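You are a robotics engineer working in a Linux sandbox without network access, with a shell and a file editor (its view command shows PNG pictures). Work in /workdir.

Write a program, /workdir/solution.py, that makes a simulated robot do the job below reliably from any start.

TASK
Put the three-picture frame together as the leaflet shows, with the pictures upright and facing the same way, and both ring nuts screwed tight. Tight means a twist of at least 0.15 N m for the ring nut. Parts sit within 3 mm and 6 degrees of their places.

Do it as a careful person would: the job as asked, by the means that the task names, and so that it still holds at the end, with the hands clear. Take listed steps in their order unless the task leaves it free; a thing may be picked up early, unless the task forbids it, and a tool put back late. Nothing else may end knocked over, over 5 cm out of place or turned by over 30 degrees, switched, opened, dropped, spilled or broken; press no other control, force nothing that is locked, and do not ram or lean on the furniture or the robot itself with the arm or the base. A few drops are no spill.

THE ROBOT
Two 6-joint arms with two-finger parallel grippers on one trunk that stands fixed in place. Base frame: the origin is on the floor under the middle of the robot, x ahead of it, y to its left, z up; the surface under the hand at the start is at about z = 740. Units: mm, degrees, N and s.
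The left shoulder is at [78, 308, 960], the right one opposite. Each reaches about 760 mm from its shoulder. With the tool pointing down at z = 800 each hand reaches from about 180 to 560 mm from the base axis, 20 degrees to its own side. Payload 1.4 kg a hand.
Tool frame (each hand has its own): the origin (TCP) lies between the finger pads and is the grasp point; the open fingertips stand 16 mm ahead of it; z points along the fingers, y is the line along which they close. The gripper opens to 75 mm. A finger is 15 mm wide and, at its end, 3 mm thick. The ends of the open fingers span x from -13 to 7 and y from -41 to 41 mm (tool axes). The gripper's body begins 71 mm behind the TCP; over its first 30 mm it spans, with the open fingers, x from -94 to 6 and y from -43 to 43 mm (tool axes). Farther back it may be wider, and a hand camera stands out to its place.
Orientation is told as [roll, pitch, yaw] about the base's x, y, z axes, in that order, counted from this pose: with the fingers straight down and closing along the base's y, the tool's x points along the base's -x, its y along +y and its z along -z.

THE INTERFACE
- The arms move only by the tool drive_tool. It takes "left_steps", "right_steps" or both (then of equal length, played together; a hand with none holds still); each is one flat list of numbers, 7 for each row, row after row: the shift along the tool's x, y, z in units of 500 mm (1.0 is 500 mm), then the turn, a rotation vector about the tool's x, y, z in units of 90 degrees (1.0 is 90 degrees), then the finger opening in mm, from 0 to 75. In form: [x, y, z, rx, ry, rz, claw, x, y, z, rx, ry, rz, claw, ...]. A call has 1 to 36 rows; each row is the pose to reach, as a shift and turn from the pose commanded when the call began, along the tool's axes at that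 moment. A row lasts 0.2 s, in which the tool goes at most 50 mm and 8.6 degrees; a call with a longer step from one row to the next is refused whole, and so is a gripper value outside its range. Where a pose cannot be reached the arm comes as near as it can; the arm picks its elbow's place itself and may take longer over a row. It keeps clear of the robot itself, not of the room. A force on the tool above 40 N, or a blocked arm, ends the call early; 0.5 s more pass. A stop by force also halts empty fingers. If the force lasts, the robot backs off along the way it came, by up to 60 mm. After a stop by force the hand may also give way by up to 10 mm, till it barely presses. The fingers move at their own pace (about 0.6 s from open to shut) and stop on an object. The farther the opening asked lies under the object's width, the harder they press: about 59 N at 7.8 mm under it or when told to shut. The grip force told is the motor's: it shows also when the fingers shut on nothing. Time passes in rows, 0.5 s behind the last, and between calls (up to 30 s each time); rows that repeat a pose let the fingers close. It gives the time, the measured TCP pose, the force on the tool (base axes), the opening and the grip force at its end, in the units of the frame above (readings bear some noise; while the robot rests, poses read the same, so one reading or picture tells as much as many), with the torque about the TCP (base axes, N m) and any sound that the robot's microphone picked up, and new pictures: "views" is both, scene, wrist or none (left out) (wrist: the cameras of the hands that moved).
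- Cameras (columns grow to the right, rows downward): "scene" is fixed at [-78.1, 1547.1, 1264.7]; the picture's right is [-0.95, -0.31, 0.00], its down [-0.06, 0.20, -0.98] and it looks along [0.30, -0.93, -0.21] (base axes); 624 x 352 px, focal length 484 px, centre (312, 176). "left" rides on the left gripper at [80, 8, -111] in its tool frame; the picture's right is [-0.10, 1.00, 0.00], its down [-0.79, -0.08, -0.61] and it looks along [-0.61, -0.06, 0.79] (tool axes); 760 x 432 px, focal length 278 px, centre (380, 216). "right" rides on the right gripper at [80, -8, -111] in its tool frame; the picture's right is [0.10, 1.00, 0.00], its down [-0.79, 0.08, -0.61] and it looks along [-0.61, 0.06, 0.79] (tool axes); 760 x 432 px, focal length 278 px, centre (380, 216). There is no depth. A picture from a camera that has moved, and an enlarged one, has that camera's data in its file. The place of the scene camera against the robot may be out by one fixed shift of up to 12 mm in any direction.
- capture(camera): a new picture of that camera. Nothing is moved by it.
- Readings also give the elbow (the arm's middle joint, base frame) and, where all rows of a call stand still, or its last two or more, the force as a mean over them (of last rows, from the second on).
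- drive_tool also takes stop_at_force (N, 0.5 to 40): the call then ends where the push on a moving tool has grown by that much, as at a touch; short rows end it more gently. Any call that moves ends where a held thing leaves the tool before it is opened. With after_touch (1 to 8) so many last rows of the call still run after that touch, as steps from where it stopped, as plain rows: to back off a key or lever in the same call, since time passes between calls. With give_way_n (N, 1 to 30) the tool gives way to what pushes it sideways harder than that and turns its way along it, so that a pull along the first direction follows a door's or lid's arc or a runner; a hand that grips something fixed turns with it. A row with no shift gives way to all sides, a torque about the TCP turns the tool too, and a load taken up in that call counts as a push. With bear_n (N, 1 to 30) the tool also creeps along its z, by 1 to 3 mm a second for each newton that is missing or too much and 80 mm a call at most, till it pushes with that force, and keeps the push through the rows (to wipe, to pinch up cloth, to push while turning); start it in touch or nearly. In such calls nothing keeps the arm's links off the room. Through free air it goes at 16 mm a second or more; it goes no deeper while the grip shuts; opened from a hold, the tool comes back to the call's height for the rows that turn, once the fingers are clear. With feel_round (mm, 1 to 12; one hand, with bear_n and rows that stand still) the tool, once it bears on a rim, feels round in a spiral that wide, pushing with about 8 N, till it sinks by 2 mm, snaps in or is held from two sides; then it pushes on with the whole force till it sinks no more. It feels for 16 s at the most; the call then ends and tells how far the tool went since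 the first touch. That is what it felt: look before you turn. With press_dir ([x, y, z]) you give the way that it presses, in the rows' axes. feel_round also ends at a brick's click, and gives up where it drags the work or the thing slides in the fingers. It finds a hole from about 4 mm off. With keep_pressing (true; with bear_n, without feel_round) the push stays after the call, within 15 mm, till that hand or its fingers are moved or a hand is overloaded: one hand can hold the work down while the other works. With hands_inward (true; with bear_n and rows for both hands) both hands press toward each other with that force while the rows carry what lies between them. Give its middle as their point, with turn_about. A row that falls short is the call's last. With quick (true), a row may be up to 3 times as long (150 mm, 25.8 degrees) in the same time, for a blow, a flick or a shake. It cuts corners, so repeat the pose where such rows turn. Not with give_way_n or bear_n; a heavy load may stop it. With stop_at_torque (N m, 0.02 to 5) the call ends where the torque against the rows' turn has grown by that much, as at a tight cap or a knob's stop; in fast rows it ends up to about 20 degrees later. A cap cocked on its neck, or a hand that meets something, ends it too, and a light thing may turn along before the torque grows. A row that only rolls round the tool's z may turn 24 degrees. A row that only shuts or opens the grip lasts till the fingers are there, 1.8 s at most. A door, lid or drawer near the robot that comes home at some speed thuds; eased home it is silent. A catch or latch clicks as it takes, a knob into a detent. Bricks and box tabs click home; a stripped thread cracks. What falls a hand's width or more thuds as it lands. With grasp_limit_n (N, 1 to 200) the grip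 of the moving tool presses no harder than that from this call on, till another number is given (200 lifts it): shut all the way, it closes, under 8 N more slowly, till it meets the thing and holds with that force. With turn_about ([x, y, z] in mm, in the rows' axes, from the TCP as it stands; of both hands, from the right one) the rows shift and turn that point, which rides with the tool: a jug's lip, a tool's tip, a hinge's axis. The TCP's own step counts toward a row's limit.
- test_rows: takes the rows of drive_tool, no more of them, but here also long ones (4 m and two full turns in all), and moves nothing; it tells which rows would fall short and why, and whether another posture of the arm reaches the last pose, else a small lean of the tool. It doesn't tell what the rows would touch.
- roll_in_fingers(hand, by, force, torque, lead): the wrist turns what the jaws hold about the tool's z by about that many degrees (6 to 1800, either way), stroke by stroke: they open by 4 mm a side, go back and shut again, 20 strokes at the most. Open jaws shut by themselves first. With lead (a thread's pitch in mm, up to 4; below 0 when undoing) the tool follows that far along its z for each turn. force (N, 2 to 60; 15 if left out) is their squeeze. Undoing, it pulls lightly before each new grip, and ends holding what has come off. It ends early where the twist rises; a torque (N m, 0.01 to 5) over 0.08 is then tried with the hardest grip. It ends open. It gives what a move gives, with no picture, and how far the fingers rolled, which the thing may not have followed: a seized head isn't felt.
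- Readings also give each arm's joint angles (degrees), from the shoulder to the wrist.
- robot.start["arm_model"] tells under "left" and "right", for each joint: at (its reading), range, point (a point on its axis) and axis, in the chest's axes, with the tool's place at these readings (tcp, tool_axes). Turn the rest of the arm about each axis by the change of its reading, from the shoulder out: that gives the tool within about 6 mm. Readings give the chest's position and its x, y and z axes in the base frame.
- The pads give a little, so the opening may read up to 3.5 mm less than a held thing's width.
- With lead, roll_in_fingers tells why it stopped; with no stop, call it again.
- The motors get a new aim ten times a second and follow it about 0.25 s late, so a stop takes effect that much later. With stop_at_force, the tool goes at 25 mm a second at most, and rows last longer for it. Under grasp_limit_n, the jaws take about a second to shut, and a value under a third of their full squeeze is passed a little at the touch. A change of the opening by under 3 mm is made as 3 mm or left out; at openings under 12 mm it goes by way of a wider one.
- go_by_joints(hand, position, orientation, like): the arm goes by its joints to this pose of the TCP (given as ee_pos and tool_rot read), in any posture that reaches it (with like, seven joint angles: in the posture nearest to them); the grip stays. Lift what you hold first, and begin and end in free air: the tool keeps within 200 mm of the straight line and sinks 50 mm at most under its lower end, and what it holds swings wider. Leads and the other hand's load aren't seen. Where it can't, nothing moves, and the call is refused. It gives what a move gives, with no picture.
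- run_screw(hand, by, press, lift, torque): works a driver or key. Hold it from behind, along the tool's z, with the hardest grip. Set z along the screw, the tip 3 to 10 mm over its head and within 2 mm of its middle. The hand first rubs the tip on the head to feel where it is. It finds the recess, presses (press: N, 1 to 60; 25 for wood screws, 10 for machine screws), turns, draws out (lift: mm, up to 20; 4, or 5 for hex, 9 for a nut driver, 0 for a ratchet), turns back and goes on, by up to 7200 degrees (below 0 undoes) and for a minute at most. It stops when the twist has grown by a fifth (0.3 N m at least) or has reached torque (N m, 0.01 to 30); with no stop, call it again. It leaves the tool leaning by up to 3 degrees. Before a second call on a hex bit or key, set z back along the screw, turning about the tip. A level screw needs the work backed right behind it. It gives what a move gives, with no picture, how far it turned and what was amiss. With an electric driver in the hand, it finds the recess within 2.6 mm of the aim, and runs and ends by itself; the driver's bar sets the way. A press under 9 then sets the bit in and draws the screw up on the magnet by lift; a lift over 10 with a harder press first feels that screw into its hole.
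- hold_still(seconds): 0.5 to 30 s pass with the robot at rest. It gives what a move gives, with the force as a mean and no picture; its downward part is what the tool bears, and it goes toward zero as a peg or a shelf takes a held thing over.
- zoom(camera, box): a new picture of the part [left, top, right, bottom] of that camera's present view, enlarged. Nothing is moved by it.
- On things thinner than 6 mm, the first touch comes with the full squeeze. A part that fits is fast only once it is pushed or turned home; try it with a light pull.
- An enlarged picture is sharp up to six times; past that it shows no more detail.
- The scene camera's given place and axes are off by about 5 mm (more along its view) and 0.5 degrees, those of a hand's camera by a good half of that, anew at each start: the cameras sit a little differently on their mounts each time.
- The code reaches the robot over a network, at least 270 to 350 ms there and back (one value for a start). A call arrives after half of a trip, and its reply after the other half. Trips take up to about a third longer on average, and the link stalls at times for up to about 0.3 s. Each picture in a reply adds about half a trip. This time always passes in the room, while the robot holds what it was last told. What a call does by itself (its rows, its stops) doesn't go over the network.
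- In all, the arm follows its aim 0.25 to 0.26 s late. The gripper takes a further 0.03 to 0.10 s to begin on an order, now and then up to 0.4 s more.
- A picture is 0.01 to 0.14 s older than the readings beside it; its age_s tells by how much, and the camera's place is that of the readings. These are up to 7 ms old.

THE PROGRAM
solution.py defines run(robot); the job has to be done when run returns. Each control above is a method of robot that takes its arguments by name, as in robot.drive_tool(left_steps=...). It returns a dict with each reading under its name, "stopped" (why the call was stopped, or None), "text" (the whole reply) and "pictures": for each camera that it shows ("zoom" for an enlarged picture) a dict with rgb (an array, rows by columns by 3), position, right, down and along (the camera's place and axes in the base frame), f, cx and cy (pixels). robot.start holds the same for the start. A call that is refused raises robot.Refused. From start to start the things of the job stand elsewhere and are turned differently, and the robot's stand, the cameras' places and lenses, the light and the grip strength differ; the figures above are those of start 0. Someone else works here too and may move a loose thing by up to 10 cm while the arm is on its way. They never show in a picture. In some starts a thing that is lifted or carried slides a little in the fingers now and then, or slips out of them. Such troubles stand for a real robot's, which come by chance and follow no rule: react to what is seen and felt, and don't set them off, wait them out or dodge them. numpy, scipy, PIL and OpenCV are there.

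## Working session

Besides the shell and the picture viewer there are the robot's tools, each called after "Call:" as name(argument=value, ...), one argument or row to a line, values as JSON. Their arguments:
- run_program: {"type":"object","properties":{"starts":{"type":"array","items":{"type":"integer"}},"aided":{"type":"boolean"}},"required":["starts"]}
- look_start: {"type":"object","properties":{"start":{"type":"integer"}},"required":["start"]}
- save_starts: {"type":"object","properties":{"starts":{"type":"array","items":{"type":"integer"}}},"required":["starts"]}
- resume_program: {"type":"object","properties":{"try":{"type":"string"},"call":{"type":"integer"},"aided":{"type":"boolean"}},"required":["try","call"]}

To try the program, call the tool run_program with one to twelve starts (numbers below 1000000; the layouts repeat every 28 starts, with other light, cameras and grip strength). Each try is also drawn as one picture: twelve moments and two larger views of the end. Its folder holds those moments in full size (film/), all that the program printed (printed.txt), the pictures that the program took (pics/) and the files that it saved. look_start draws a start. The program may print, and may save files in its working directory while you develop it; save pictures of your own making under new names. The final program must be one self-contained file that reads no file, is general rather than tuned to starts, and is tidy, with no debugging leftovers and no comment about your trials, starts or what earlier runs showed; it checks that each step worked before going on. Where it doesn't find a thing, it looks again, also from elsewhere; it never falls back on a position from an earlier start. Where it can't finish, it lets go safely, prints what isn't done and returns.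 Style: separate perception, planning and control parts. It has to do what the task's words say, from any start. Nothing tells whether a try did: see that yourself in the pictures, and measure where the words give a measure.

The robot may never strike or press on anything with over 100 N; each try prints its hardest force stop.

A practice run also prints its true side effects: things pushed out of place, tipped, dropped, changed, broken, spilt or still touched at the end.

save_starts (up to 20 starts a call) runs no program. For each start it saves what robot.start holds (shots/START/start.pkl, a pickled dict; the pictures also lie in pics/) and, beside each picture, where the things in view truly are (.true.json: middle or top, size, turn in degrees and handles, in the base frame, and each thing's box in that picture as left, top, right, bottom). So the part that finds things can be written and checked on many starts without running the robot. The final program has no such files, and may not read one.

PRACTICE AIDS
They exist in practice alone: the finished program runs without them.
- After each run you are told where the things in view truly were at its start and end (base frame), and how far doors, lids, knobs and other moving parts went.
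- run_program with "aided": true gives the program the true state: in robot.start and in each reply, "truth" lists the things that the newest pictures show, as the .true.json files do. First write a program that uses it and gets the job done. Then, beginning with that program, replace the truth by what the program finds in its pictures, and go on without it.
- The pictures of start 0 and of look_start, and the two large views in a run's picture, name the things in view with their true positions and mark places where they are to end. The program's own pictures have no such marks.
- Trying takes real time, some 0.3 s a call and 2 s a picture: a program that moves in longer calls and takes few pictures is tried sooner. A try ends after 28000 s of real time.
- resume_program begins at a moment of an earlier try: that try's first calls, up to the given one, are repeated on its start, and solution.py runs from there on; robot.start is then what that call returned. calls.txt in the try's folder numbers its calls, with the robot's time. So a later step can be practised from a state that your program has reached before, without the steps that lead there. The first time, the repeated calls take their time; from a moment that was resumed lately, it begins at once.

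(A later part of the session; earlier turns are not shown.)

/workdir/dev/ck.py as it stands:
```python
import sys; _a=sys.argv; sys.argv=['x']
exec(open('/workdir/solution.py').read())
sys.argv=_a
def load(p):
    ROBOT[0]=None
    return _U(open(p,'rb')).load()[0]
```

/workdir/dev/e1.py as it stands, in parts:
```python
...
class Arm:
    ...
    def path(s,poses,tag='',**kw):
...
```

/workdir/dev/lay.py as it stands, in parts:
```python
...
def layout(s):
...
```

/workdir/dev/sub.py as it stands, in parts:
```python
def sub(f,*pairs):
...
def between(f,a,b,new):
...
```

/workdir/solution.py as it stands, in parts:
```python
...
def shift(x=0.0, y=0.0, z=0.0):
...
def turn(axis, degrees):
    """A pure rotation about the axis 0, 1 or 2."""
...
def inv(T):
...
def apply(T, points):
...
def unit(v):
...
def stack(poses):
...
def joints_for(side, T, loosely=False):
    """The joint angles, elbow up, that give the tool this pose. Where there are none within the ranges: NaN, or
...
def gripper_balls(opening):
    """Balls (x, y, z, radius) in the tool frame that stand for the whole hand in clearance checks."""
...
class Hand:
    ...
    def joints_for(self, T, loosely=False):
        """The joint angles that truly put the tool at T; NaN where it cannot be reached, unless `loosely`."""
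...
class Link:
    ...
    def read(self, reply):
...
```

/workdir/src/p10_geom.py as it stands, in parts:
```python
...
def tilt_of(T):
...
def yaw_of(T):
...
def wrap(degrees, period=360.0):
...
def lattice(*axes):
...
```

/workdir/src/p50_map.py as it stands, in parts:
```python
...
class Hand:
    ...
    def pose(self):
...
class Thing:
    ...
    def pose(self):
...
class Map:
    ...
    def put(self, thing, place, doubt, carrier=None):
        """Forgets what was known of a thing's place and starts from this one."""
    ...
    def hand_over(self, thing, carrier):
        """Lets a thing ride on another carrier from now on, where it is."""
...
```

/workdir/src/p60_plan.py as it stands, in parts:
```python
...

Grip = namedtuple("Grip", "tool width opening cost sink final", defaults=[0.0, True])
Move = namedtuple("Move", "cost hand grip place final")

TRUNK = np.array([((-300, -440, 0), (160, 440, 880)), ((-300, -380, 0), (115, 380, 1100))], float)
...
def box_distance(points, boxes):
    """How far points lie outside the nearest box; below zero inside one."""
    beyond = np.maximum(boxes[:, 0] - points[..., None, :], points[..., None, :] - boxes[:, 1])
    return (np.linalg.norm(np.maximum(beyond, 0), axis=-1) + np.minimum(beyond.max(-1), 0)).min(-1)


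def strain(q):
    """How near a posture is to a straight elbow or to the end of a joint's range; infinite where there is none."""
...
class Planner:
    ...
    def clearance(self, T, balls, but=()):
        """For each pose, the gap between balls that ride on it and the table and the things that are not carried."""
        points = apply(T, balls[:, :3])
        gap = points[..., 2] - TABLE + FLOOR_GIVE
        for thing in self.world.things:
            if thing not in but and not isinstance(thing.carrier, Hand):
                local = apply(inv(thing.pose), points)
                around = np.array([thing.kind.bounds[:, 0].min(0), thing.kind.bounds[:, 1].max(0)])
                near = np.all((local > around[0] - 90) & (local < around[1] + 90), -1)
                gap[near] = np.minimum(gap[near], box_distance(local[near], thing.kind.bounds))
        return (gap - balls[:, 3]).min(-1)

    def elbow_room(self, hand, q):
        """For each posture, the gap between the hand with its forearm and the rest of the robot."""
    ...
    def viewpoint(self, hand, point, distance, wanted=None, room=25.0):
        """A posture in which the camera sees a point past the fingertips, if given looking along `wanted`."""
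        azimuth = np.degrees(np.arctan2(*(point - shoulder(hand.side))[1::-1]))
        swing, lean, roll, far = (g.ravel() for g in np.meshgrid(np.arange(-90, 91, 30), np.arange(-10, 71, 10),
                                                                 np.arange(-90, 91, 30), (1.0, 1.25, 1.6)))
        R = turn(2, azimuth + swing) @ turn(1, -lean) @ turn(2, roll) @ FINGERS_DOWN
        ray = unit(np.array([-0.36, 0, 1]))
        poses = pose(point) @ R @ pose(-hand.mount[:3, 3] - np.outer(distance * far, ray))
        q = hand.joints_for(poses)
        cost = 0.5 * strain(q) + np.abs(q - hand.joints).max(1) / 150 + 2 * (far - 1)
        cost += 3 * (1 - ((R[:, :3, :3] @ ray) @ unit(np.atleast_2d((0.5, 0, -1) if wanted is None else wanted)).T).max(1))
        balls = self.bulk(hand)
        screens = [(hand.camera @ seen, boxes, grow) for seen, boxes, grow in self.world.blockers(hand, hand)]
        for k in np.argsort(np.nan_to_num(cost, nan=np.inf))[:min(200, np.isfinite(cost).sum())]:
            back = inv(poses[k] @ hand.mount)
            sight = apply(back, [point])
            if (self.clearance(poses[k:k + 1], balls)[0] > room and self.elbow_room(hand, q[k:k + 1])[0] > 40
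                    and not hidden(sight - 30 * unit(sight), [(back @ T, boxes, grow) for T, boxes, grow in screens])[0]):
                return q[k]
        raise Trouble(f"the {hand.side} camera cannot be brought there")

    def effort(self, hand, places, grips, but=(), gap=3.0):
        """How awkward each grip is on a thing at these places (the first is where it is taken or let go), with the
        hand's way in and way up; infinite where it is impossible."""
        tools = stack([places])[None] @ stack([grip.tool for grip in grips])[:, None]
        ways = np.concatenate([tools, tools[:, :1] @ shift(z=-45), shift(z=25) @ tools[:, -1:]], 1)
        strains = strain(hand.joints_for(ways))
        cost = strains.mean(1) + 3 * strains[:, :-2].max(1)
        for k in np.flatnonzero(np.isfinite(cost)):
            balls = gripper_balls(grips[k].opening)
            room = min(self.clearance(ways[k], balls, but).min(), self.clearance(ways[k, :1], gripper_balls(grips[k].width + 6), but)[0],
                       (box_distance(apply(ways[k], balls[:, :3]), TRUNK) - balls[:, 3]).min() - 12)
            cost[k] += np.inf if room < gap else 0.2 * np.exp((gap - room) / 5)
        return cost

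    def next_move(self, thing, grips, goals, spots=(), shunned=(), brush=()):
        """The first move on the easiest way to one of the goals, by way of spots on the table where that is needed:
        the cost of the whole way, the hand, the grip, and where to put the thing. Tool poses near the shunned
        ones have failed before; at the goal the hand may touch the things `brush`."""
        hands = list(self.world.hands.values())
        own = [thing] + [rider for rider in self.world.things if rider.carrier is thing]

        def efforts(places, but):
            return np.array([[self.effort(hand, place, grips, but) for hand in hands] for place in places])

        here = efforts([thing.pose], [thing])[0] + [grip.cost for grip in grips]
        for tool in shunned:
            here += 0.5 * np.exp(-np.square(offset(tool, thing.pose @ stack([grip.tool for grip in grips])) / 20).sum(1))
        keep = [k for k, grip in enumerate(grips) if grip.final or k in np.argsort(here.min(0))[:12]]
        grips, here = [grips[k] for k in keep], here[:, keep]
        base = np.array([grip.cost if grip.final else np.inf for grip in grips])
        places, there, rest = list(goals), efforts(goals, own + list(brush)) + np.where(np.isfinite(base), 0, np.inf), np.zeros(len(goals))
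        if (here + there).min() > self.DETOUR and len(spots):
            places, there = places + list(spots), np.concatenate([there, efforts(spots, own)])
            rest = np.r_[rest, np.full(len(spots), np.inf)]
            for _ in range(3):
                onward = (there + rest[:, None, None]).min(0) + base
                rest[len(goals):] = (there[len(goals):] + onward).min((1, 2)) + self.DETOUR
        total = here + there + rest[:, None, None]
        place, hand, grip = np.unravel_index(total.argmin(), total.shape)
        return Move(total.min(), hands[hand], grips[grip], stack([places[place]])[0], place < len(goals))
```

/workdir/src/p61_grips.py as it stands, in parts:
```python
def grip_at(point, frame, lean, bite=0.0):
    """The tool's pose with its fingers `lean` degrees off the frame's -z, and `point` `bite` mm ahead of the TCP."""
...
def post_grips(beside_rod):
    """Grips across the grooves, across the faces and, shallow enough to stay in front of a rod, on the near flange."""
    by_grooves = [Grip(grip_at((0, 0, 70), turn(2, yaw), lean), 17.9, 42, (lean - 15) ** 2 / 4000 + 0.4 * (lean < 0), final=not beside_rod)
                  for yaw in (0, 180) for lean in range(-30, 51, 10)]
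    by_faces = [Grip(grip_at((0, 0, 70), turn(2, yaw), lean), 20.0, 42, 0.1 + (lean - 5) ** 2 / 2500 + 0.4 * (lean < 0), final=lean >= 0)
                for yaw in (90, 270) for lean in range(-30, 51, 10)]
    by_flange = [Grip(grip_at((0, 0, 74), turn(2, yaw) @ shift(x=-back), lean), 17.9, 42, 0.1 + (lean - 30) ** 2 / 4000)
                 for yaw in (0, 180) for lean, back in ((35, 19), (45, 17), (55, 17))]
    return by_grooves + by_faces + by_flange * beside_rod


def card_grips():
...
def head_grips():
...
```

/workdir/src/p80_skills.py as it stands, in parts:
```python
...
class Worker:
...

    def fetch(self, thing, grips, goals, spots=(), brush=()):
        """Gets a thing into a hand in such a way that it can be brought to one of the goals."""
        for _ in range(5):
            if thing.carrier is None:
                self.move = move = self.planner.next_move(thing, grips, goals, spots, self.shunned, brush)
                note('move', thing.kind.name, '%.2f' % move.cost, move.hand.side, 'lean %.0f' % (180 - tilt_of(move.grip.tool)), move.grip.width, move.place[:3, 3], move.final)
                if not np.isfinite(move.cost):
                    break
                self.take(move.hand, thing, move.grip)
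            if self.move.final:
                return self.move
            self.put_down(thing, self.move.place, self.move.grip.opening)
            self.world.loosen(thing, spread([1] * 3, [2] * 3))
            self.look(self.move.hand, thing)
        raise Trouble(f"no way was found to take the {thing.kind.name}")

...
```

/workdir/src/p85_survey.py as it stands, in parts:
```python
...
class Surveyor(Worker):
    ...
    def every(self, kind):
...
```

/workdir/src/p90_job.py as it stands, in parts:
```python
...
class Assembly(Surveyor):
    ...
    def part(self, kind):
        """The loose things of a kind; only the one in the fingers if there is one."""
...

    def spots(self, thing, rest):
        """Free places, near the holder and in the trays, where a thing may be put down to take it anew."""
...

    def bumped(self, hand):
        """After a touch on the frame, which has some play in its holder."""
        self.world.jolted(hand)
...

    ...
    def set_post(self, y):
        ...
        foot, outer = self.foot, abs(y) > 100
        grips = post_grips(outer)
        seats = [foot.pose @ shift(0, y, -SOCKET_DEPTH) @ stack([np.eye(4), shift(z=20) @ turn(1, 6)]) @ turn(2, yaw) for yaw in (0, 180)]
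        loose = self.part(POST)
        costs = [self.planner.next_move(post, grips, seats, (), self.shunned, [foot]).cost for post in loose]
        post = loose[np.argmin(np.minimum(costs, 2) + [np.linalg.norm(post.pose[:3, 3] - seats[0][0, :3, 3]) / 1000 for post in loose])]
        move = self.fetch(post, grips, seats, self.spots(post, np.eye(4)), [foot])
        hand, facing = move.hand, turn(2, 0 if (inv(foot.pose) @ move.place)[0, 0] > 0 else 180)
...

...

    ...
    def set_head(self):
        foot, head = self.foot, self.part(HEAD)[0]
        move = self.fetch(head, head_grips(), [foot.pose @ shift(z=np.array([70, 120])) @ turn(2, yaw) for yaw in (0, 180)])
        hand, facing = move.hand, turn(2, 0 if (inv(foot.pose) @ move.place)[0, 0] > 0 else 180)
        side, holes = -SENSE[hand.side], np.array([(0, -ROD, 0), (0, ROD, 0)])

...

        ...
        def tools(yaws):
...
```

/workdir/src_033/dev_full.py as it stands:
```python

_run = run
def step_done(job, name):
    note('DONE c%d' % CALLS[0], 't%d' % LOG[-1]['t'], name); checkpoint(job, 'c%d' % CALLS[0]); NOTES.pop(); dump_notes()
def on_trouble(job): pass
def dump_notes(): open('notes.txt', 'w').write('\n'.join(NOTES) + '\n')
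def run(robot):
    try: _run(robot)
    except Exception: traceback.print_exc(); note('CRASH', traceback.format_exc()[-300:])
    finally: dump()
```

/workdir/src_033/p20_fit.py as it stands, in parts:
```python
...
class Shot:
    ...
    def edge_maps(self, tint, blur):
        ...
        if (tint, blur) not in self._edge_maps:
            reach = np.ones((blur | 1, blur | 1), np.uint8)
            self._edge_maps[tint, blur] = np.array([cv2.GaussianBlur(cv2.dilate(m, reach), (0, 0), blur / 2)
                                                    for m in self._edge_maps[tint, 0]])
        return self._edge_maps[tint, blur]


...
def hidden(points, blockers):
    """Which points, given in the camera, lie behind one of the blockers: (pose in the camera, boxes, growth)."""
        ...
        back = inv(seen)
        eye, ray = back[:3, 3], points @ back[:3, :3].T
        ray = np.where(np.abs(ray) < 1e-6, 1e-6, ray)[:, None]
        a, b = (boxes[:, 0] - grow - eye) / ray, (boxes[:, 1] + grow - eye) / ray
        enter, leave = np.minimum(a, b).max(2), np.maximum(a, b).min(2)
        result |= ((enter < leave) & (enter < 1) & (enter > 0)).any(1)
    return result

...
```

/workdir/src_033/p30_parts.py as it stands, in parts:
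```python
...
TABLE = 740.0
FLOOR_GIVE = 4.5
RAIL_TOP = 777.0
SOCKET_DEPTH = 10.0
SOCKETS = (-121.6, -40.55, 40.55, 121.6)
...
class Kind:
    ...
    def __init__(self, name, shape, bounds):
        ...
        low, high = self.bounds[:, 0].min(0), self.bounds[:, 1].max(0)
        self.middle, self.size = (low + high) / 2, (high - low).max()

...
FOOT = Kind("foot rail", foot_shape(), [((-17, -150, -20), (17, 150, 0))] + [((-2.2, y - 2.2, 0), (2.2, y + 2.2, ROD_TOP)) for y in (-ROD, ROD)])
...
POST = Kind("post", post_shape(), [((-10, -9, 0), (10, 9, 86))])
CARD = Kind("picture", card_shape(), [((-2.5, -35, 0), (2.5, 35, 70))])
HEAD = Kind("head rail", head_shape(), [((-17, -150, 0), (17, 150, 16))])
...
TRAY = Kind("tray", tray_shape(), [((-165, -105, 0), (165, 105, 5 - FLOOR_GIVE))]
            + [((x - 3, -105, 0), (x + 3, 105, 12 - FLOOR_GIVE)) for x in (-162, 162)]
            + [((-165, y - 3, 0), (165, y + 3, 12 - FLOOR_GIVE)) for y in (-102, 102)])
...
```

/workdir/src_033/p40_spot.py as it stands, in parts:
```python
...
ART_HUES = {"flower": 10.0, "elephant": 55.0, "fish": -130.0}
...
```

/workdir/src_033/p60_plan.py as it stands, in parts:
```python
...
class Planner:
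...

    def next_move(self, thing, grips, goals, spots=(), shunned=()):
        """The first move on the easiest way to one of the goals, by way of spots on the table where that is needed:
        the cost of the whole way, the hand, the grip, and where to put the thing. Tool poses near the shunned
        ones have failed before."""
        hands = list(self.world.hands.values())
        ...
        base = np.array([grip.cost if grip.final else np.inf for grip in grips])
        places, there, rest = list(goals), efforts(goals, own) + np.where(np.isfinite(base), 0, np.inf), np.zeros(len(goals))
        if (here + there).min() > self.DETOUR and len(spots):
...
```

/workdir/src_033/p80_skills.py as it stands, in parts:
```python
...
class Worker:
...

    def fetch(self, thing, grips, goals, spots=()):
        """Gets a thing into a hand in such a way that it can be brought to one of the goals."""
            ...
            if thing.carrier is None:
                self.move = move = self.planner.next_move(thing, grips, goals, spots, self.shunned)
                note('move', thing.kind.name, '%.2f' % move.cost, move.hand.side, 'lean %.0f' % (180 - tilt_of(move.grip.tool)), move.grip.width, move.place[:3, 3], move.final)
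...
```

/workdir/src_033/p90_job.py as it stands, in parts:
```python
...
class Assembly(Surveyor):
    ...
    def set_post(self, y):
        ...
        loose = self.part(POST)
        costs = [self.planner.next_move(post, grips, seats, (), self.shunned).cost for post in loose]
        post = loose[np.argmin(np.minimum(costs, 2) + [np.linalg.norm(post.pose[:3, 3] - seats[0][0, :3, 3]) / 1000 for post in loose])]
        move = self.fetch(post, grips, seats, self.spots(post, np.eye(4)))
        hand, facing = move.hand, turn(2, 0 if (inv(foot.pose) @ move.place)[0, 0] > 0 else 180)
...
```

```bash
cd /workdir; cp -r src src_034; python3 - <<'E'
import sys; sys.path.insert(0,'dev')
from sub import *
sub('p20_fit.py','''            reach = np.ones((blur | 1, blur | 1), np.uint8)
            self._edge_maps[tint, blur] = np.array([cv2.GaussianBlur(cv2.dilate(m, reach), (0, 0), blur / 2)
                                                    for m in self._edge_maps[tint, 0]])
''','''            reach, box = np.ones((blur | 1, blur | 1), np.uint8), (int(1.2 * blur) | 1,) * 2
            self._edge_maps[tint, blur] = np.array([cv2.blur(cv2.blur(cv2.dilate(m, reach), box), box) for m in self._edge_maps[tint, 0]])
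''','''        eye, ray = back[:3, 3], points @ back[:3, :3].T
        ray = np.where(np.abs(ray) < 1e-6, 1e-6, ray)[:, None]
        a, b = (boxes[:, 0] - grow - eye) / ray, (boxes[:, 1] + grow - eye) / ray
        enter, leave = np.minimum(a, b).max(2), np.maximum(a, b).min(2)
        result |= ((enter < leave) & (enter < 1) & (enter > 0)).any(1)
''','''        eye, ray = back[:3, 3], back[:3, :3] @ points.T
        ray = np.where(np.abs(ray) < 1e-6, 1e-6, ray)[:, None]
        a, b = (boxes[:, 0] - grow - eye).T[..., None] / ray, (boxes[:, 1] + grow - eye).T[..., None] / ray
        enter, leave = np.minimum(a, b).max(0), np.maximum(a, b).min(0)
        result |= ((enter < leave) & (enter < 1) & (enter > 0)).any(0)
''')
sub('p60_plan.py','''Grip = namedtuple("Grip", "tool width opening cost sink final", defaults=[0.0, True])
''','''# The tool's pose on a thing, the thing's width there, the opening to come with, and how awkward the grip is. Only a
# `final` grip can bring the thing to its goal. The fingers go `sink` mm lower than told, and may touch the kinds `brush`.
Grip = namedtuple("Grip", "tool width opening cost sink final brush", defaults=[0.0, True, ()])
''','''    beyond = np.maximum(boxes[:, 0] - points[..., None, :], points[..., None, :] - boxes[:, 1])
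    return (np.linalg.norm(np.maximum(beyond, 0), axis=-1) + np.minimum(beyond.max(-1), 0)).min(-1)
''','''    flat = np.ascontiguousarray(points.reshape(-1, 3).T)[:, None]
    beyond = np.maximum(boxes[:, 0].T[..., None] - flat, flat - boxes[:, 1].T[..., None])
    return (np.linalg.norm(np.maximum(beyond, 0), axis=0) + np.minimum(beyond.max(0), 0)).min(0).reshape(points.shape[:-1])
''','''        points = apply(T, balls[:, :3])
        gap = points[..., 2] - TABLE + FLOOR_GIVE
        for thing in self.world.things:
            if thing not in but and not isinstance(thing.carrier, Hand):
                local = apply(inv(thing.pose), points)
                around = np.array([thing.kind.bounds[:, 0].min(0), thing.kind.bounds[:, 1].max(0)])
                near = np.all((local > around[0] - 90) & (local < around[1] + 90), -1)
                gap[near] = np.minimum(gap[near], box_distance(local[near], thing.kind.bounds))
        return (gap - balls[:, 3]).min(-1)
''','''        points = np.ascontiguousarray(apply(T, balls[:, :3]).reshape(-1, 3).T)
        gap, radii = points[2] - TABLE + FLOOR_GIVE, np.resize(balls[:, 3], points.shape[1])
        for thing in self.world.things:
            if thing not in but and not isinstance(thing.carrier, Hand):
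                back, kind = inv(thing.pose), thing.kind
                local = back[:3, :3] @ points + back[:3, 3:]
                near = (np.abs(local - kind.middle[:, None]) - kind.half[:, None]).max(0) < radii + 55
                if near.any():
                    gap[near] = np.minimum(gap[near], box_distance(local[:, near].T, kind.bounds))
        return (gap - radii).reshape(*T.shape[:-2], -1).min(-1)
''','''        for k in np.argsort(np.nan_to_num(cost, nan=np.inf))[:min(200, np.isfinite(cost).sum())]:
            back = inv(poses[k] @ hand.mount)
            sight = apply(back, [point])
            if (self.clearance(poses[k:k + 1], balls)[0] > room and self.elbow_room(hand, q[k:k + 1])[0] > 40
                    and not hidden(sight - 30 * unit(sight), [(back @ T, boxes, grow) for T, boxes, grow in screens])[0]):
                return q[k]
''','''        order = np.argsort(np.nan_to_num(cost, nan=np.inf))[:np.isfinite(cost).sum()]
        for some in (order[k:k + 60] for k in range(0, len(order), 60)):
            for k in some[(self.clearance(poses[some], balls) > room) & (self.elbow_room(hand, q[some]) > 40)]:
                back = inv(poses[k] @ hand.mount)
                sight = apply(back, [point])
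                if not hidden(sight - 30 * unit(sight), [(back @ T, boxes, grow) for T, boxes, grow in screens])[0]:
                    return q[k]
''','''        ways = np.concatenate([tools, tools[:, :1] @ shift(z=-45), shift(z=25) @ tools[:, -1:]], 1)
        strains = strain(hand.joints_for(ways))
        cost = strains.mean(1) + 3 * strains[:, :-2].max(1)
        for k in np.flatnonzero(np.isfinite(cost)):
            balls = gripper_balls(grips[k].opening)
            room = min(self.clearance(ways[k], balls, but).min(), self.clearance(ways[k, :1], gripper_balls(grips[k].width + 6), but)[0],
                       (box_distance(apply(ways[k], balls[:, :3]), TRUNK) - balls[:, 3]).min() - 12)
            cost[k] += np.inf if room < gap else 0.2 * np.exp((gap - room) / 5)
        return cost
''','''        ways = np.concatenate([tools[:, :1] @ shift(z=-45), tools, shift(z=25) @ tools[:, -1:]], 1)
        strains = strain(hand.joints_for(ways))
        cost = strains.mean(1) + 3 * strains[:, 1:-1].max(1)
        sorts = [(grip.opening, grip.width, grip.brush) for grip in grips]
        for sort in {sort for sort, value in zip(sorts, cost) if np.isfinite(value)}:
            some = np.isfinite(cost) & [other == sort for other in sorts]
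            wide, narrow = gripper_balls(sort[0]), gripper_balls(sort[1] + 6)
            ignored = [*but, *(thing for thing in self.world.things if thing.kind in sort[2])]
            room = np.c_[self.clearance(ways[some, :2], wide, ignored), self.clearance(ways[some, 1:], narrow, ignored),
                         (box_distance(apply(ways[some], wide[:, :3]), TRUNK) - wide[:, 3]).min(-1) - 12].min(1)
            cost[some] += np.where(room < gap, np.inf, 0.2 * np.exp((gap - np.maximum(room, gap)) / 5))
        return cost
''','spots=(), shunned=(), brush=()):','spots=(), shunned=()):','''        ones have failed before; at the goal the hand may touch the things `brush`."""''','''        ones have failed before."""''','efforts(goals, own + list(brush))','efforts(goals, own)')
sub('p30_parts.py','''        self.middle, self.size = (low + high) / 2, (high - low).max()''','''        self.middle, self.half, self.size = (low + high) / 2, (high - low) / 2, (high - low).max()''')
sub('p61_grips.py','17.9, 42, 0.1 + (lean - 30) ** 2 / 4000)\n','17.9, 42, 0.1 + (lean - 30) ** 2 / 4000, brush=(FOOT,))\n')
sub('p80_skills.py','spots=(), brush=()):','spots=()):','self.shunned, brush)','self.shunned)')
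sub('p90_job.py','''        seats = [foot.pose @ shift(0, y, -SOCKET_DEPTH) @ stack([np.eye(4), shift(z=20) @ turn(1, 6)]) @ turn(2, yaw) for yaw in (0, 180)]
''','''        hovering = stack([np.eye(4), shift(z=20) @ turn(1, -6), shift(z=20) @ turn(1, 6)])
        seats = [foot.pose @ shift(0, y, -SOCKET_DEPTH) @ hovering @ turn(2, yaw) for yaw in (0, 180)]
''','(), self.shunned, [foot]).cost','(), self.shunned).cost','self.spots(post, np.eye(4)), [foot])','self.spots(post, np.eye(4)))')
E
cat > dev/plan.py <<'E'
import sys; A=sys.argv[1:]; sys.argv=['x']
exec(open('/workdir/solution.py').read())
sys.path.insert(0,'/workdir/dev'); from lay import layout
import glob, re
def first_ck(s):
    c=[]
    for d in sorted(glob.glob('/workdir/runs/03*_start%d'%s)+glob.glob('/workdir/runs/02[5-9]*_start%d'%s))[::-1]:
        f=sorted(glob.glob(d+'/c*.pkl'),key=lambda p:int(re.findall(r'c(\d+)\.pkl',p)[0]))
        if f: return f[0]
for s in range(20): print(s, first_ck(s), {k:len(v) for k,v in layout(s).items()}.values())
E
./mk.sh src/dev_truth.py src/dev_full.py; python3 dev/plan.py; python3 dev/lay.py
```

```text
0 /workdir/runs/033_start0/c52.pkl dict_values([4, 1, 1, 1, 1, 2, 1, 1, 1, 1])
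1 None dict_values([4, 1, 1, 1, 1, 2, 1, 1, 1, 1])
2 /workdir/runs/034_start2/c70.pkl dict_values([4, 1, 1, 1, 1, 2, 1, 1, 1, 1, 1])
3 None dict_values([4, 1, 1, 1, 1, 2, 1, 1])
4 /workdir/runs/034_start4/c51.pkl dict_values([4, 1, 1, 1, 1, 2, 1, 1, 1, 1])
5 None dict_values([4, 1, 1, 1, 1, 2, 1, 1])
6 /workdir/runs/034_start6/c55.pkl dict_values([4, 1, 1, 1, 1, 2, 1, 1])
7 /workdir/runs/034_start7/c55.pkl dict_values([4, 1, 1, 1, 1, 2, 1, 1])
8 None dict_values([4, 1, 1, 1, 1, 2, 1, 1, 1, 1, 1])
9 None dict_values([4, 1, 1, 1, 1, 2, 1, 1, 1, 1])
10 /workdir/runs/034_start10/c50.pkl dict_values([4, 1, 1, 1, 1, 2, 1, 1, 1, 1])
11 /workdir/runs/034_start11/c50.pkl dict_values([4, 1, 1, 1, 1, 2, 1, 1])
12 /workdir/runs/034_start12/c56.pkl dict_values([4, 1, 1, 1, 1, 2, 1, 1])
13 /workdir/runs/033_start13/c50.pkl dict_values([4, 1, 1, 1, 1, 2, 1, 1, 1, 1])
14 None dict_values([4, 1, 1, 1, 1, 2, 1, 1, 1, 1])
15 None dict_values([4, 1, 1, 1, 1, 2, 1, 1])
16 None dict_values([4, 1, 1, 1, 1, 2, 1, 1])
17 /workdir/runs/033_start17/c56.pkl dict_values([4, 1, 1, 1, 1, 2, 1, 1, 1, 1])
18 None dict_values([4, 1, 1, 1, 1, 2, 1, 1, 1, 1])
19 /workdir/runs/034_start19/c67.pkl dict_values([4, 1, 1, 1, 1, 2, 1, 1])
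0 foot 465,-130,815/-90/0 | tray 452,179,748/-96/0 | nuts 597,177,751/-161/105 535,88,751/-138/105 | head 442,-381,753/-2/0
1 foot 465,-80,815/-90/0 | tray 457,258,748/-94/0 | nuts 551,104,746/113/105 606,214,753/155/92 | head 437,-356,753/5/0
2 foot 415,-130,815/-90/0 | tray 400,183,748/-92/0 | nuts 493,162,751/-165/105 527,235,751/62/105 | head 396,-397,753/6/0
3 foot  | tray 396,278,748/-75/0 | nuts 554,254,754/110/88 528,298,751/-66/105 | head 381,-351,753/-2/0
4 foot 515,-130,815/-90/0 | tray 473,179,748/-94/0 | nuts 589,131,751/-65/105 572,195,751/-30/105 | head 478,-401,753/-4/0
5 foot  | tray 439,279,748/-96/0 | nuts 540,260,751/-100/105 590,292,754/64/88 | head 449,-287,753/-2/0
6 foot  | tray 470,340,748/-90/0 | nuts 561,299,751/177/105 592,347,751/8/105 | head 526,-251,753/0/0
7 foot  | tray 500,190,748/-90/0 | nuts 570,240,763/-90/0 664,75,746/-66/102 | head 511,-402,753/0/0
8 foot 465,-80,815/-90/0 | tray 422,243,748/-92/0 | nuts 518,157,751/-115/105 651,279,746/24/105 | head 424,-333,753/-2/0
9 foot 415,-30,815/-90/0 | tray 419,332,748/-93/0 | nuts 551,329,751/168/105 576,135,746/167/105 | head 380,-290,753/4/0
10 foot 465,20,815/-90/0 | tray 452,353,748/-89/0 | nuts 562,218,746/-179/105 539,367,751/-123/105 | head 434,-250,753/3/0
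11 foot  | tray 505,271,748/-89/0 | nuts 653,322,752/19/98 576,233,763/-89/0 | head 470,-294,753/6/0
12 foot  | tray 489,237,748/-93/0 | nuts 622,204,751/82/105 637,62,746/117/105 | head 493,-378,753/0/0
13 foot 465,-80,815/-90/0 | tray 451,216,748/-88/0 | nuts 527,153,751/-43/105 537,216,751/41/105 | head 429,-328,753/0/0
14 foot 465,20,815/-90/0 | tray 442,361,748/-94/0 | nuts 514,356,751/161/105 633,201,746/7/105 | head 440,-244,753/4/0
15 foot  | tray 406,336,748/-92/0 | nuts 556,331,752/172/100 522,264,751/-16/105 | head 392,-259,753/7/0
16 foot  | tray 434,198,748/-99/0 | nuts 636,195,746/2/105 519,127,751/-53/105 | head 437,-410,753/5/0
17 foot 465,-30,815/-90/0 | tray 484,340,748/-88/0 | nuts 586,319,751/-14/105 572,265,751/77/105 | head 448,-297,753/3/0
18 foot 465,-80,815/-90/0 | tray 426,226,748/-94/0 | nuts 531,192,751/-121/105 560,275,751/39/105 | head 437,-344,753/3/0
19 foot  | tray 391,411,748/-98/0 | nuts 509,369,751/108/105 473,418,751/118/105 | head 404,-201,753/-4/0
```

```bash
cd /workdir; python3 - <<'E'
import sys; sys.path.insert(0,'dev')
from sub import *
between('p90_job.py','    def spots(self, thing, rest):','    def bumped(','''    def spots(self, thing, rest=np.eye(4)):
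        """Free places, near the holder and in the trays, where a thing may be put down to take it anew."""
        places = [self.foot.pose @ shift(x, y, TABLE - RAIL_TOP) for x, y in ((-105, -70), (-105, 0), (-105, 70), (110, 0))]
        places += [tray.pose @ shift(x, y, 5) for tray in self.every(TRAY) if tray.pose[1, 3] > 0 for x, y in ((20, 5), (110, 5))]
        along, step = (range(-140, 141, 35), 180) if thing.kind is HEAD else ((0,), 45)
        free = self.planner.clearance(stack(places), lattice(0, along, 36, 32), [thing]) > 0
        return [place @ turn(2, yaw) @ rest for place in stack(places)[free] for yaw in range(0, 360, step)]

''')
sub('p90_job.py','self.spots(post, np.eye(4))','self.spots(post)','''for yaw in (0, 180)])
        hand, facing = move.hand, turn(2, 0 if (inv(foot.pose) @ move.place)[0, 0] > 0 else 180)
        side, holes''','''for yaw in (0, 180)], self.spots(head))
        hand, facing = move.hand, turn(2, 0 if (inv(foot.pose) @ move.place)[0, 0] > 0 else 180)
        side, holes''')
E
./mk.sh src/dev_truth.py src/dev_full.py
cat > dev/plan.py <<'E'
exec(open('/workdir/dev/ck.py').read())
def fmt(m): return '%.2f %s L%.0f w%.0f%s'%(m.cost,m.hand.side[0],180-tilt_of(m.grip.tool),m.grip.width,'' if m.final else ' via(%d,%d)'%tuple(m.place[:2,3]))
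for X in (415,465,515):
  for Y in (-130,-30,20,70):
    j=load('runs/034_start4/c51.pkl'); d=shift(X-515,Y+130,0)
    for t in j.world.things:
        if t.carrier is None: t.place=d@t.place
    foot=j.foot; out=[]; t0=time.process_time()
    for k in (1,0,2,3):
        y=SOCKETS[k]; grips=post_grips(abs(y)>100)
        hovering = stack([np.eye(4), shift(z=20) @ turn(1, -6), shift(z=20) @ turn(1, 6)])
        seats = [foot.pose @ shift(0, y, -SOCKET_DEPTH) @ hovering @ turn(2, yaw) for yaw in (0, 180)]
        loose=j.part(POST); costs=[j.planner.next_move(p,grips,seats).cost for p in loose]
        post = loose[np.argmin(np.minimum(costs, 2) + [np.linalg.norm(post.pose[:3, 3] - seats[0][0, :3, 3]) / 1000 for post in loose])]
        m=j.planner.next_move(post,grips,seats,j.spots(post)); out.append(fmt(m))
        for r in j.world.things:
            if r.carrier is post: j.world.hand_over(r,None)
        j.world.put(post,shift(0,y,-10),np.eye(6),foot)
    for y in (81.1,0,-81.1):
        card=min(j.part(CARD), key=lambda card: card.pose[0, 3])
        out.append('C '+fmt(j.planner.next_move(card,card_grips(),[foot.pose @ shift(0, y, np.array([32, 96]))])))
        for r in j.world.things:
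            if r.carrier is card: j.world.hand_over(r,None)
        j.world.put(card,shift(0,y,0),np.eye(6),foot)
    head=j.part(HEAD)[0]
    out.append('H '+fmt(j.planner.next_move(head,head_grips(),[foot.pose @ shift(z=np.array([70, 120])) @ turn(2, yaw) for yaw in (0, 180)],j.spots(head))))
    print(X,Y,' | '.join(out),'%.1fs'%(time.process_time()-t0))
E
python3 dev/plan.py
```

```text
415 -130 0.19 r L20 w20 | 0.50 r L20 w20 | 0.46 l L10 w18 via(305,-62) | 0.73 l L0 w18 via(388,180) | C 0.29 r L15 w70 | C 0.11 r L20 w70 | C 0.11 r L20 w70 | H 0.15 r L10 w34 2.5s
415 -30 0.62 r L40 w20 | 0.63 l L10 w18 via(305,37) | 0.26 l L20 w20 | 0.79 l L0 w18 via(304,-32) | C inf l L10 w70 | C 0.16 r L15 w70 | C 0.11 r L20 w70 | H 0.23 r L10 w34 2.6s
415 20 0.43 l L30 w20 | 0.62 l L10 w18 via(305,87) | 0.60 l L10 w18 | 0.93 l L0 w18 via(388,330) | C inf l L10 w70 | C 0.55 r L20 w70 | C 0.11 r L20 w70 | H 0.51 r L20 w34 2.5s
415 70 0.06 l L20 w18 | 0.60 l L10 w18 via(388,380) | 0.24 l L0 w20 | 0.71 l L0 w20 | C inf l L10 w70 | C 1.47 r L30 w70 | C 0.11 r L25 w70 | H 0.81 r L10 w34 via(304,67) 2.0s
465 -130 0.27 r L20 w20 | 0.62 l L20 w18 via(355,-62) | 0.46 l L20 w18 via(355,-62) | 0.61 l L0 w18 via(438,180) | C 0.28 r L20 w70 | C 0.11 r L20 w70 | C 0.11 r L20 w70 | H 0.13 r L20 w34 2.4s
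465 -30 0.53 l L0 w18 via(355,37) | 0.58 l L10 w18 via(355,37) | 0.34 l L30 w18 | 0.61 l L0 w18 via(355,37) | C inf l L10 w70 | C 0.15 r L25 w70 | C 0.11 r L20 w70 | H 0.31 r L25 w34 2.4s
465 20 0.49 l L30 w18 | 0.60 l L10 w18 via(355,87) | 0.10 l L20 w18 | 0.48 l L20 w20 | C inf l L10 w70 | C 0.52 r L30 w70 | C 0.12 r L25 w70 | H 0.66 r L30 w34 2.4s
465 70 0.09 l L30 w18 | 0.56 l L10 w18 via(354,-2) | 0.19 l L20 w18 | 0.36 l L10 w20 | C inf l L10 w70 | C 1.35 r L40 w70 | C 0.13 r L30 w70 | H 0.80 r L20 w34 via(354,67) 1.3s
515 -130 0.48 l L20 w18 via(405,-62) | 0.56 l L20 w18 via(405,-62) | 0.51 l L20 w18 via(405,-62) | 0.61 l L10 w18 via(488,180) | C 0.30 r L30 w70 | C 0.12 r L25 w70 | C 0.12 r L30 w70 | H 0.27 r L35 w34 2.6s
515 -30 0.52 l L10 w18 via(405,37) | 0.56 l L20 w18 via(405,37) | 0.40 l L40 w18 | 0.56 l L10 w18 via(405,37) | C inf l L10 w70 | C 0.17 r L35 w70 | C 0.12 r L30 w70 | H 0.77 r L40 w34 2.1s
515 20 0.60 l L40 w18 | 0.56 l L10 w18 via(404,17) | 0.52 l L30 w18 | 0.56 l L10 w18 via(404,17) | C inf l L10 w70 | C 0.48 r L40 w70 | C 0.14 r L35 w70 | H 1.34 r L40 w34 2.7s
515 70 0.17 l L40 w18 | 0.56 l L10 w18 via(404,67) | 0.17 l L30 w18 | 0.56 l L10 w18 via(404,67) | C inf l L10 w70 | C 1.20 r L50 w70 | C 0.17 r L40 w70 | H 1.18 r L20 w34 via(404,67) 1.7s
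```

```bash
cd /workdir; grep -c 'move post.*False' runs/03[34]_start*/notes.txt; grep -h 'move post' runs/034_start*/notes.txt | awk '{print $3,$4,$6,$7,$NF}' | tr '\n' ';'; echo; cat > dev/plan2.py <<'E'
exec(open('/workdir/dev/ck.py').read())
import glob,re
def fmt(m): return '%.2f %s L%.0f w%.0f%s'%(m.cost,m.hand.side[0],180-tilt_of(m.grip.tool),m.grip.width,'' if m.final else ' via(%d,%d)'%tuple(m.place[:2,3]))
for s in (2,4,6,7,10,11,12,19):
    f=sorted(glob.glob('runs/034_start%d/c*.pkl'%s),key=lambda p:int(re.findall(r'c(\d+)\.pkl',p)[0]))[-1]
    j=load(f); foot=j.foot; out=[]
    for _ in range(3):
        card=min(j.part(CARD), key=lambda card: card.pose[0, 3])
        name = min(j.pictures, key=lambda name: abs(wrap(card.hue - ART_HUES[name]))); y=j.pictures.pop(name)
        goal=[foot.pose @ shift(0, y, np.array([32, 96]))]
        here=j.planner.effort(j.right,card.pose,card_grips(),[card]); there=j.planner.effort(j.right,goal[0],card_grips(),[card])
        out.append('C(%d,%d,%d)->%d '%(*card.pose[:2,3],yaw_of(card.pose),foot.pose[1,3]+y)+fmt(j.planner.next_move(card,card_grips(),goal))+' (%.2f %.2f)'%(here.min(),there.min()))
        for r in j.world.things:
            if r.carrier is card: j.world.hand_over(r,None)
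        j.world.put(card,shift(0,y,0),np.eye(6),foot)
    head=j.part(HEAD)[0]
    out.append('H '+fmt(j.planner.next_move(head,head_grips(),[foot.pose @ shift(z=np.array([70, 120])) @ turn(2, yaw) for yaw in (0, 180)],j.spots(head))))
    print(s,foot.pose[:2,3].round(),' | '.join(out))
E
python3 dev/plan2.py
```

```text
runs/033_start0/notes.txt:2
runs/033_start11/notes.txt:2
runs/033_start13/notes.txt:3
runs/033_start17/notes.txt:1
runs/033_start2/notes.txt:1
runs/033_start4/notes.txt:3
runs/033_start6/notes.txt:9
runs/033_start7/notes.txt:1
runs/034_start10/notes.txt:1
runs/034_start11/notes.txt:3
runs/034_start12/notes.txt:4
runs/034_start19/notes.txt:0
runs/034_start2/notes.txt:2
runs/034_start4/notes.txt:4
runs/034_start6/notes.txt:3
runs/034_start7/notes.txt:3
0.40 left 40 17.90 True;0.56 left 10 17.90 False;0.11 right 35 17.90 True;0.10 left 30 17.90 True;0.25 left 20 20.00 True;0.60 left 20 17.90 False;0.15 right 30 17.90 True;0.56 left 10 17.90 False;0.11 right 35 17.90 True;0.30 left 40 17.90 True;0.56 left 10 17.90 False;0.11 left 35 17.90 True;0.53 left 20 17.90 False;0.04 right 20 17.90 True;0.61 left 20 17.90 False;0.11 right 35 17.90 True;0.56 left 20 17.90 False;0.06 right 30 17.90 True;0.62 left 20 17.90 False;0.16 left 45 17.90 True;0.08 left 10 17.90 True;0.37 left 30 20.00 True;0.02 left 10 17.90 True;0.31 left 0 20.00 True;0.25 right 20 20.00 True;0.45 right 30 20.00 True;0.46 left 10 17.90 False;0.01 right 20 17.90 True;0.66 left 0 17.90 False;0.11 left 35 17.90 True;0.48 left 20 17.90 False;0.02 right 20 17.90 True;0.56 left 20 17.90 False;0.11 right 35 17.90 True;0.51 left 20 17.90 False;0.06 right 30 17.90 True;0.61 left 10 17.90 False;0.16 left 45 17.90 True;0.64 left 10 17.90 False;0.18 right 40 17.90 True;0.56 left 10 17.90 False;0.11 right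 35 17.90 True;0.59 left 30 17.90 True;0.56 left 10 17.90 False;0.11 left 35 17.90 True;0.32 right 50 17.90 True;0.57 left 20 17.90 False;0.11 right 35 17.90 True;0.52 left 20 17.90 False;0.06 right 30 17.90 True;0.61 left 20 17.90 False;0.16 left 45 17.90 True;
2 [412.00 -127.00] C(306,-503,6)->-127 0.12 r L20 w70 (0.00 0.10) | C(406,-492,6)->-46 0.11 r L20 w70 (0.00 0.11) | C(506,-481,6)->-208 0.11 r L20 w70 (0.00 0.09) | H 0.14 r L20 w34
4 [510.00 -132.00] C(367,-493,-3)->-131 0.12 r L25 w70 (0.00 0.12) | C(467,-500,-3)->-50 0.15 r L35 w70 (0.00 0.11) | C(564,-504,-2)->-212 0.12 r L30 w70 (0.00 0.11) | H 0.26 r L35 w34
6 [520.00 24.00] C(432,-342,0)->23 1.06 r L45 w70 (0.00 0.11) | C(533,-345,0)->104 0.71 r L60 w70 (0.00 0.31) | C(633,-345,1)->-57 0.17 r L40 w70 (0.00 0.11) | H 1.65 r L20 w34 via(415,-46)
7 [519.00 -134.00] C(414,-503,0)->-133 0.12 r L30 w70 (0.00 0.12) | C(514,-503,0)->-52 0.15 r L35 w70 (0.00 0.11) | C(614,-503,0)->-214 0.17 r L40 w70 (0.00 0.11) | H 0.36 r L40 w34
10 [470.00 16.00] C(340,-355,2)->16 1.82 r L30 w70 (0.02 0.11) | C(439,-351,2)->97 1.51 r L50 w70 (0.00 0.11) | C(540,-348,2)->-65 0.12 r L25 w70 (0.00 0.11) | H 0.71 r L35 w34
11 [504.00 -30.00] C(370,-401,5)->-29 0.84 r L35 w70 (0.00 0.11) | C(469,-392,5)->51 0.50 r L50 w70 (0.00 0.11) | C(568,-382,6)->-110 0.13 r L30 w70 (0.00 0.11) | H 1.20 r L40 w34
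12 [516.00 -134.00] C(391,-479,0)->-133 0.12 r L25 w70 (0.00 0.12) | C(489,-480,0)->-52 0.15 r L35 w70 (0.00 0.11) | C(589,-480,0)->-214 0.14 r L35 w70 (0.00 0.11) | H 0.26 r L35 w34
19 [411.00 69.00] C(290,-291,-4)->69 inf l L10 w70 (0.50 0.11) | C(389,-298,-4)->150 4.01 r L50 w70 (0.00 0.24) | C(488,-305,-3)->-11 0.12 r L25 w70 (0.00 0.11) | H 0.57 r L30 w34
```

```bash
cd /workdir; cat > dev/plan2.py <<'E'
exec(open('/workdir/dev/ck.py').read())
import glob,re
def fmt(m): return '%.2f %s L%.0f w%.0f y%.0f%s'%(m.cost,m.hand.side[0],180-tilt_of(m.grip.tool),m.grip.width,m.grip.tool[1,3],'' if m.final else ' via(%d,%d)'%tuple(m.place[:2,3]))
faces=[Grip(grip_at((0, 0, 60), turn(2,yaw)@shift(x=al), lean, 8), 5.0, 30, (lean - 20) ** 2 / 5000+(al/60)**2) for lean in range(0, 56, 5) for yaw in (90,270) for al in (0,-12,-22)]
for s in (2,4,6,7,10,11,12,19):
    f=sorted(glob.glob('runs/034_start%d/c*.pkl'%s),key=lambda p:int(re.findall(r'c(\d+)\.pkl',p)[0]))[-1]
    j=load(f); foot=j.foot; out=[]
    for _ in range(3):
        card=min(j.part(CARD), key=lambda card: card.pose[0, 3])
        name = min(j.pictures, key=lambda name: abs(wrap(card.hue - ART_HUES[name]))); y=j.pictures.pop(name)
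        goal=[foot.pose @ shift(0, y, np.array([32, 96]))]
        out.append('C(%d,%d,%d)->%d '%(*card.pose[:2,3],yaw_of(card.pose),foot.pose[1,3]+y)+fmt(j.planner.next_move(card,card_grips(),goal))+' / '+fmt(j.planner.next_move(card,faces,goal)))
        for r in j.world.things:
            if r.carrier is card: j.world.hand_over(r,None)
        j.world.put(card,shift(0,y,0),np.eye(6),foot)
    print(s,foot.pose[:2,3].round(),' | '.join(out))
E
python3 dev/plan2.py; for s in 0 2 4 6 7 11 13 17; do echo == $s; W=140 ./nt 033_start$s | grep 'move picture\|DONE.*picture\|DONE.*post 4' | tr '\n' ';'; echo; done
```

```text
2 [412.00 -127.00] C(306,-503,6)->-127 0.12 r L20 w70 y0 / 2.55 r L0 w5 y0 | C(406,-492,6)->-46 0.11 r L20 w70 y0 / inf l L0 w5 y-0 | C(506,-481,6)->-208 0.11 r L20 w70 y0 / 1.38 r L5 w5 y13
4 [510.00 -132.00] C(367,-493,-3)->-131 0.12 r L25 w70 y0 / inf l L0 w5 y-0 | C(467,-500,-3)->-50 0.15 r L35 w70 y0 / inf l L0 w5 y-0 | C(564,-504,-2)->-212 0.12 r L30 w70 y0 / inf l L0 w5 y-0
6 [520.00 24.00] C(432,-342,0)->23 1.06 r L45 w70 y0 / inf l L0 w5 y-0 | C(533,-345,0)->104 0.71 r L60 w70 y0 / inf l L0 w5 y-0 | C(633,-345,1)->-57 0.17 r L40 w70 y0 / inf l L0 w5 y-0
7 [519.00 -134.00] C(414,-503,0)->-133 0.12 r L30 w70 y0 / inf l L0 w5 y-0 | C(514,-503,0)->-52 0.15 r L35 w70 y0 / inf l L0 w5 y-0 | C(614,-503,0)->-214 0.17 r L40 w70 y0 / inf l L0 w5 y-0
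10 [470.00 16.00] C(340,-355,2)->16 1.82 r L30 w70 y0 / 3.00 l L55 w5 y29 | C(439,-351,2)->97 1.51 r L50 w70 y0 / inf l L0 w5 y-0 | C(540,-348,2)->-65 0.12 r L25 w70 y0 / 2.72 r L20 w5 y-3
11 [504.00 -30.00] C(370,-401,5)->-29 0.84 r L35 w70 y0 / inf l L0 w5 y-0 | C(469,-392,5)->51 0.50 r L50 w70 y0 / inf l L0 w5 y-0 | C(568,-382,6)->-110 0.13 r L30 w70 y0 / inf l L0 w5 y-0
12 [516.00 -134.00] C(391,-479,0)->-133 0.12 r L25 w70 y0 / inf l L0 w5 y-0 | C(489,-480,0)->-52 0.15 r L35 w70 y0 / inf l L0 w5 y-0 | C(589,-480,0)->-214 0.14 r L35 w70 y0 / inf l L0 w5 y-0
19 [411.00 69.00] C(290,-291,-4)->69 inf l L10 w70 y0 / 0.35 l L50 w5 y28 | C(389,-298,-4)->150 4.01 r L50 w70 y0 / 1.98 r L40 w5 y-17 | C(488,-305,-3)->-11 0.12 r L25 w70 y0 / 0.02 r L25 w5 y-3
== 0
DONE c229 t438 post 4;move picture 0.12 right lean 15 70.00 [451.70 -133.11 809.04] True;DONE c287 t540 picture 1;move picture 0.12 right lean 25 70.00 [452.63 -51.79 808.97] True;DONE c329 t618 picture 2;move picture 0.11 right lean 20 70.00 [451.96 -213.51 809.01] True;DONE c369 t695 picture 3;
== 2
DONE c357 t617 post 4;move picture 0.12 right lean 20 70.00 [412.71 -127.14 809.04] True;DONE c397 t690 picture 1;move picture 0.11 right lean 20 70.00 [413.20 -45.83 808.95] True;DONE c471 t805 picture 2;move picture 0.11 right lean 20 70.00 [414.39 -208.54 808.85] True;DONE c508 t864 picture 3;
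== 4
DONE c210 t409 post 4;move picture 0.12 right lean 25 70.00 [508.72 -136.91 809.16] True;DONE c312 t573 picture 1;move picture 0.15 right lean 35 70.00 [510.97 -56.26 809.15] True;DONE c374 t679 picture 2;move picture 0.13 right lean 30 70.00 [510.27 -218.67 809.30] True;DONE c420 t758 picture 3;
== 6

== 7

== 11
DONE c190 t363 post 4;move picture 0.82 right lean 35 70.00 [505.89 -28.96 809.04] True;DONE c274 t518 picture 1;move picture 0.50 right lean 50 70.00 [506.63 52.16 808.93] True;DONE c348 t658 picture 2;move picture 0.13 right lean 30 70.00 [507.65 -109.68 809.07] True;DONE c390 t721 picture 3;
== 13
DONE c210 t407 post 4;move picture 0.41 right lean 20 70.00 [465.54 -71.95 809.07] True;DONE c307 t592 picture 1;move picture 0.19 right lean 35 70.00 [465.28 8.35 809.03] True;DONE c344 t655 picture 2;move picture 0.11 right lean 20 70.00 [466.97 -154.08 809.12] True;DONE c379 t716 picture 3;
== 17
DONE c195 t372 post 4;move picture 0.61 right lean 30 70.00 [467.67 -19.05 808.92] True;DONE c230 t432 picture 1;move picture 0.37 right lean 45 70.00 [465.65 61.84 808.79] True;DONE c313 t568 picture 2;move picture 0.12 right lean 25 70.00 [469.03 -101.28 808.95] True;DONE c364 t655 picture 3;
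```

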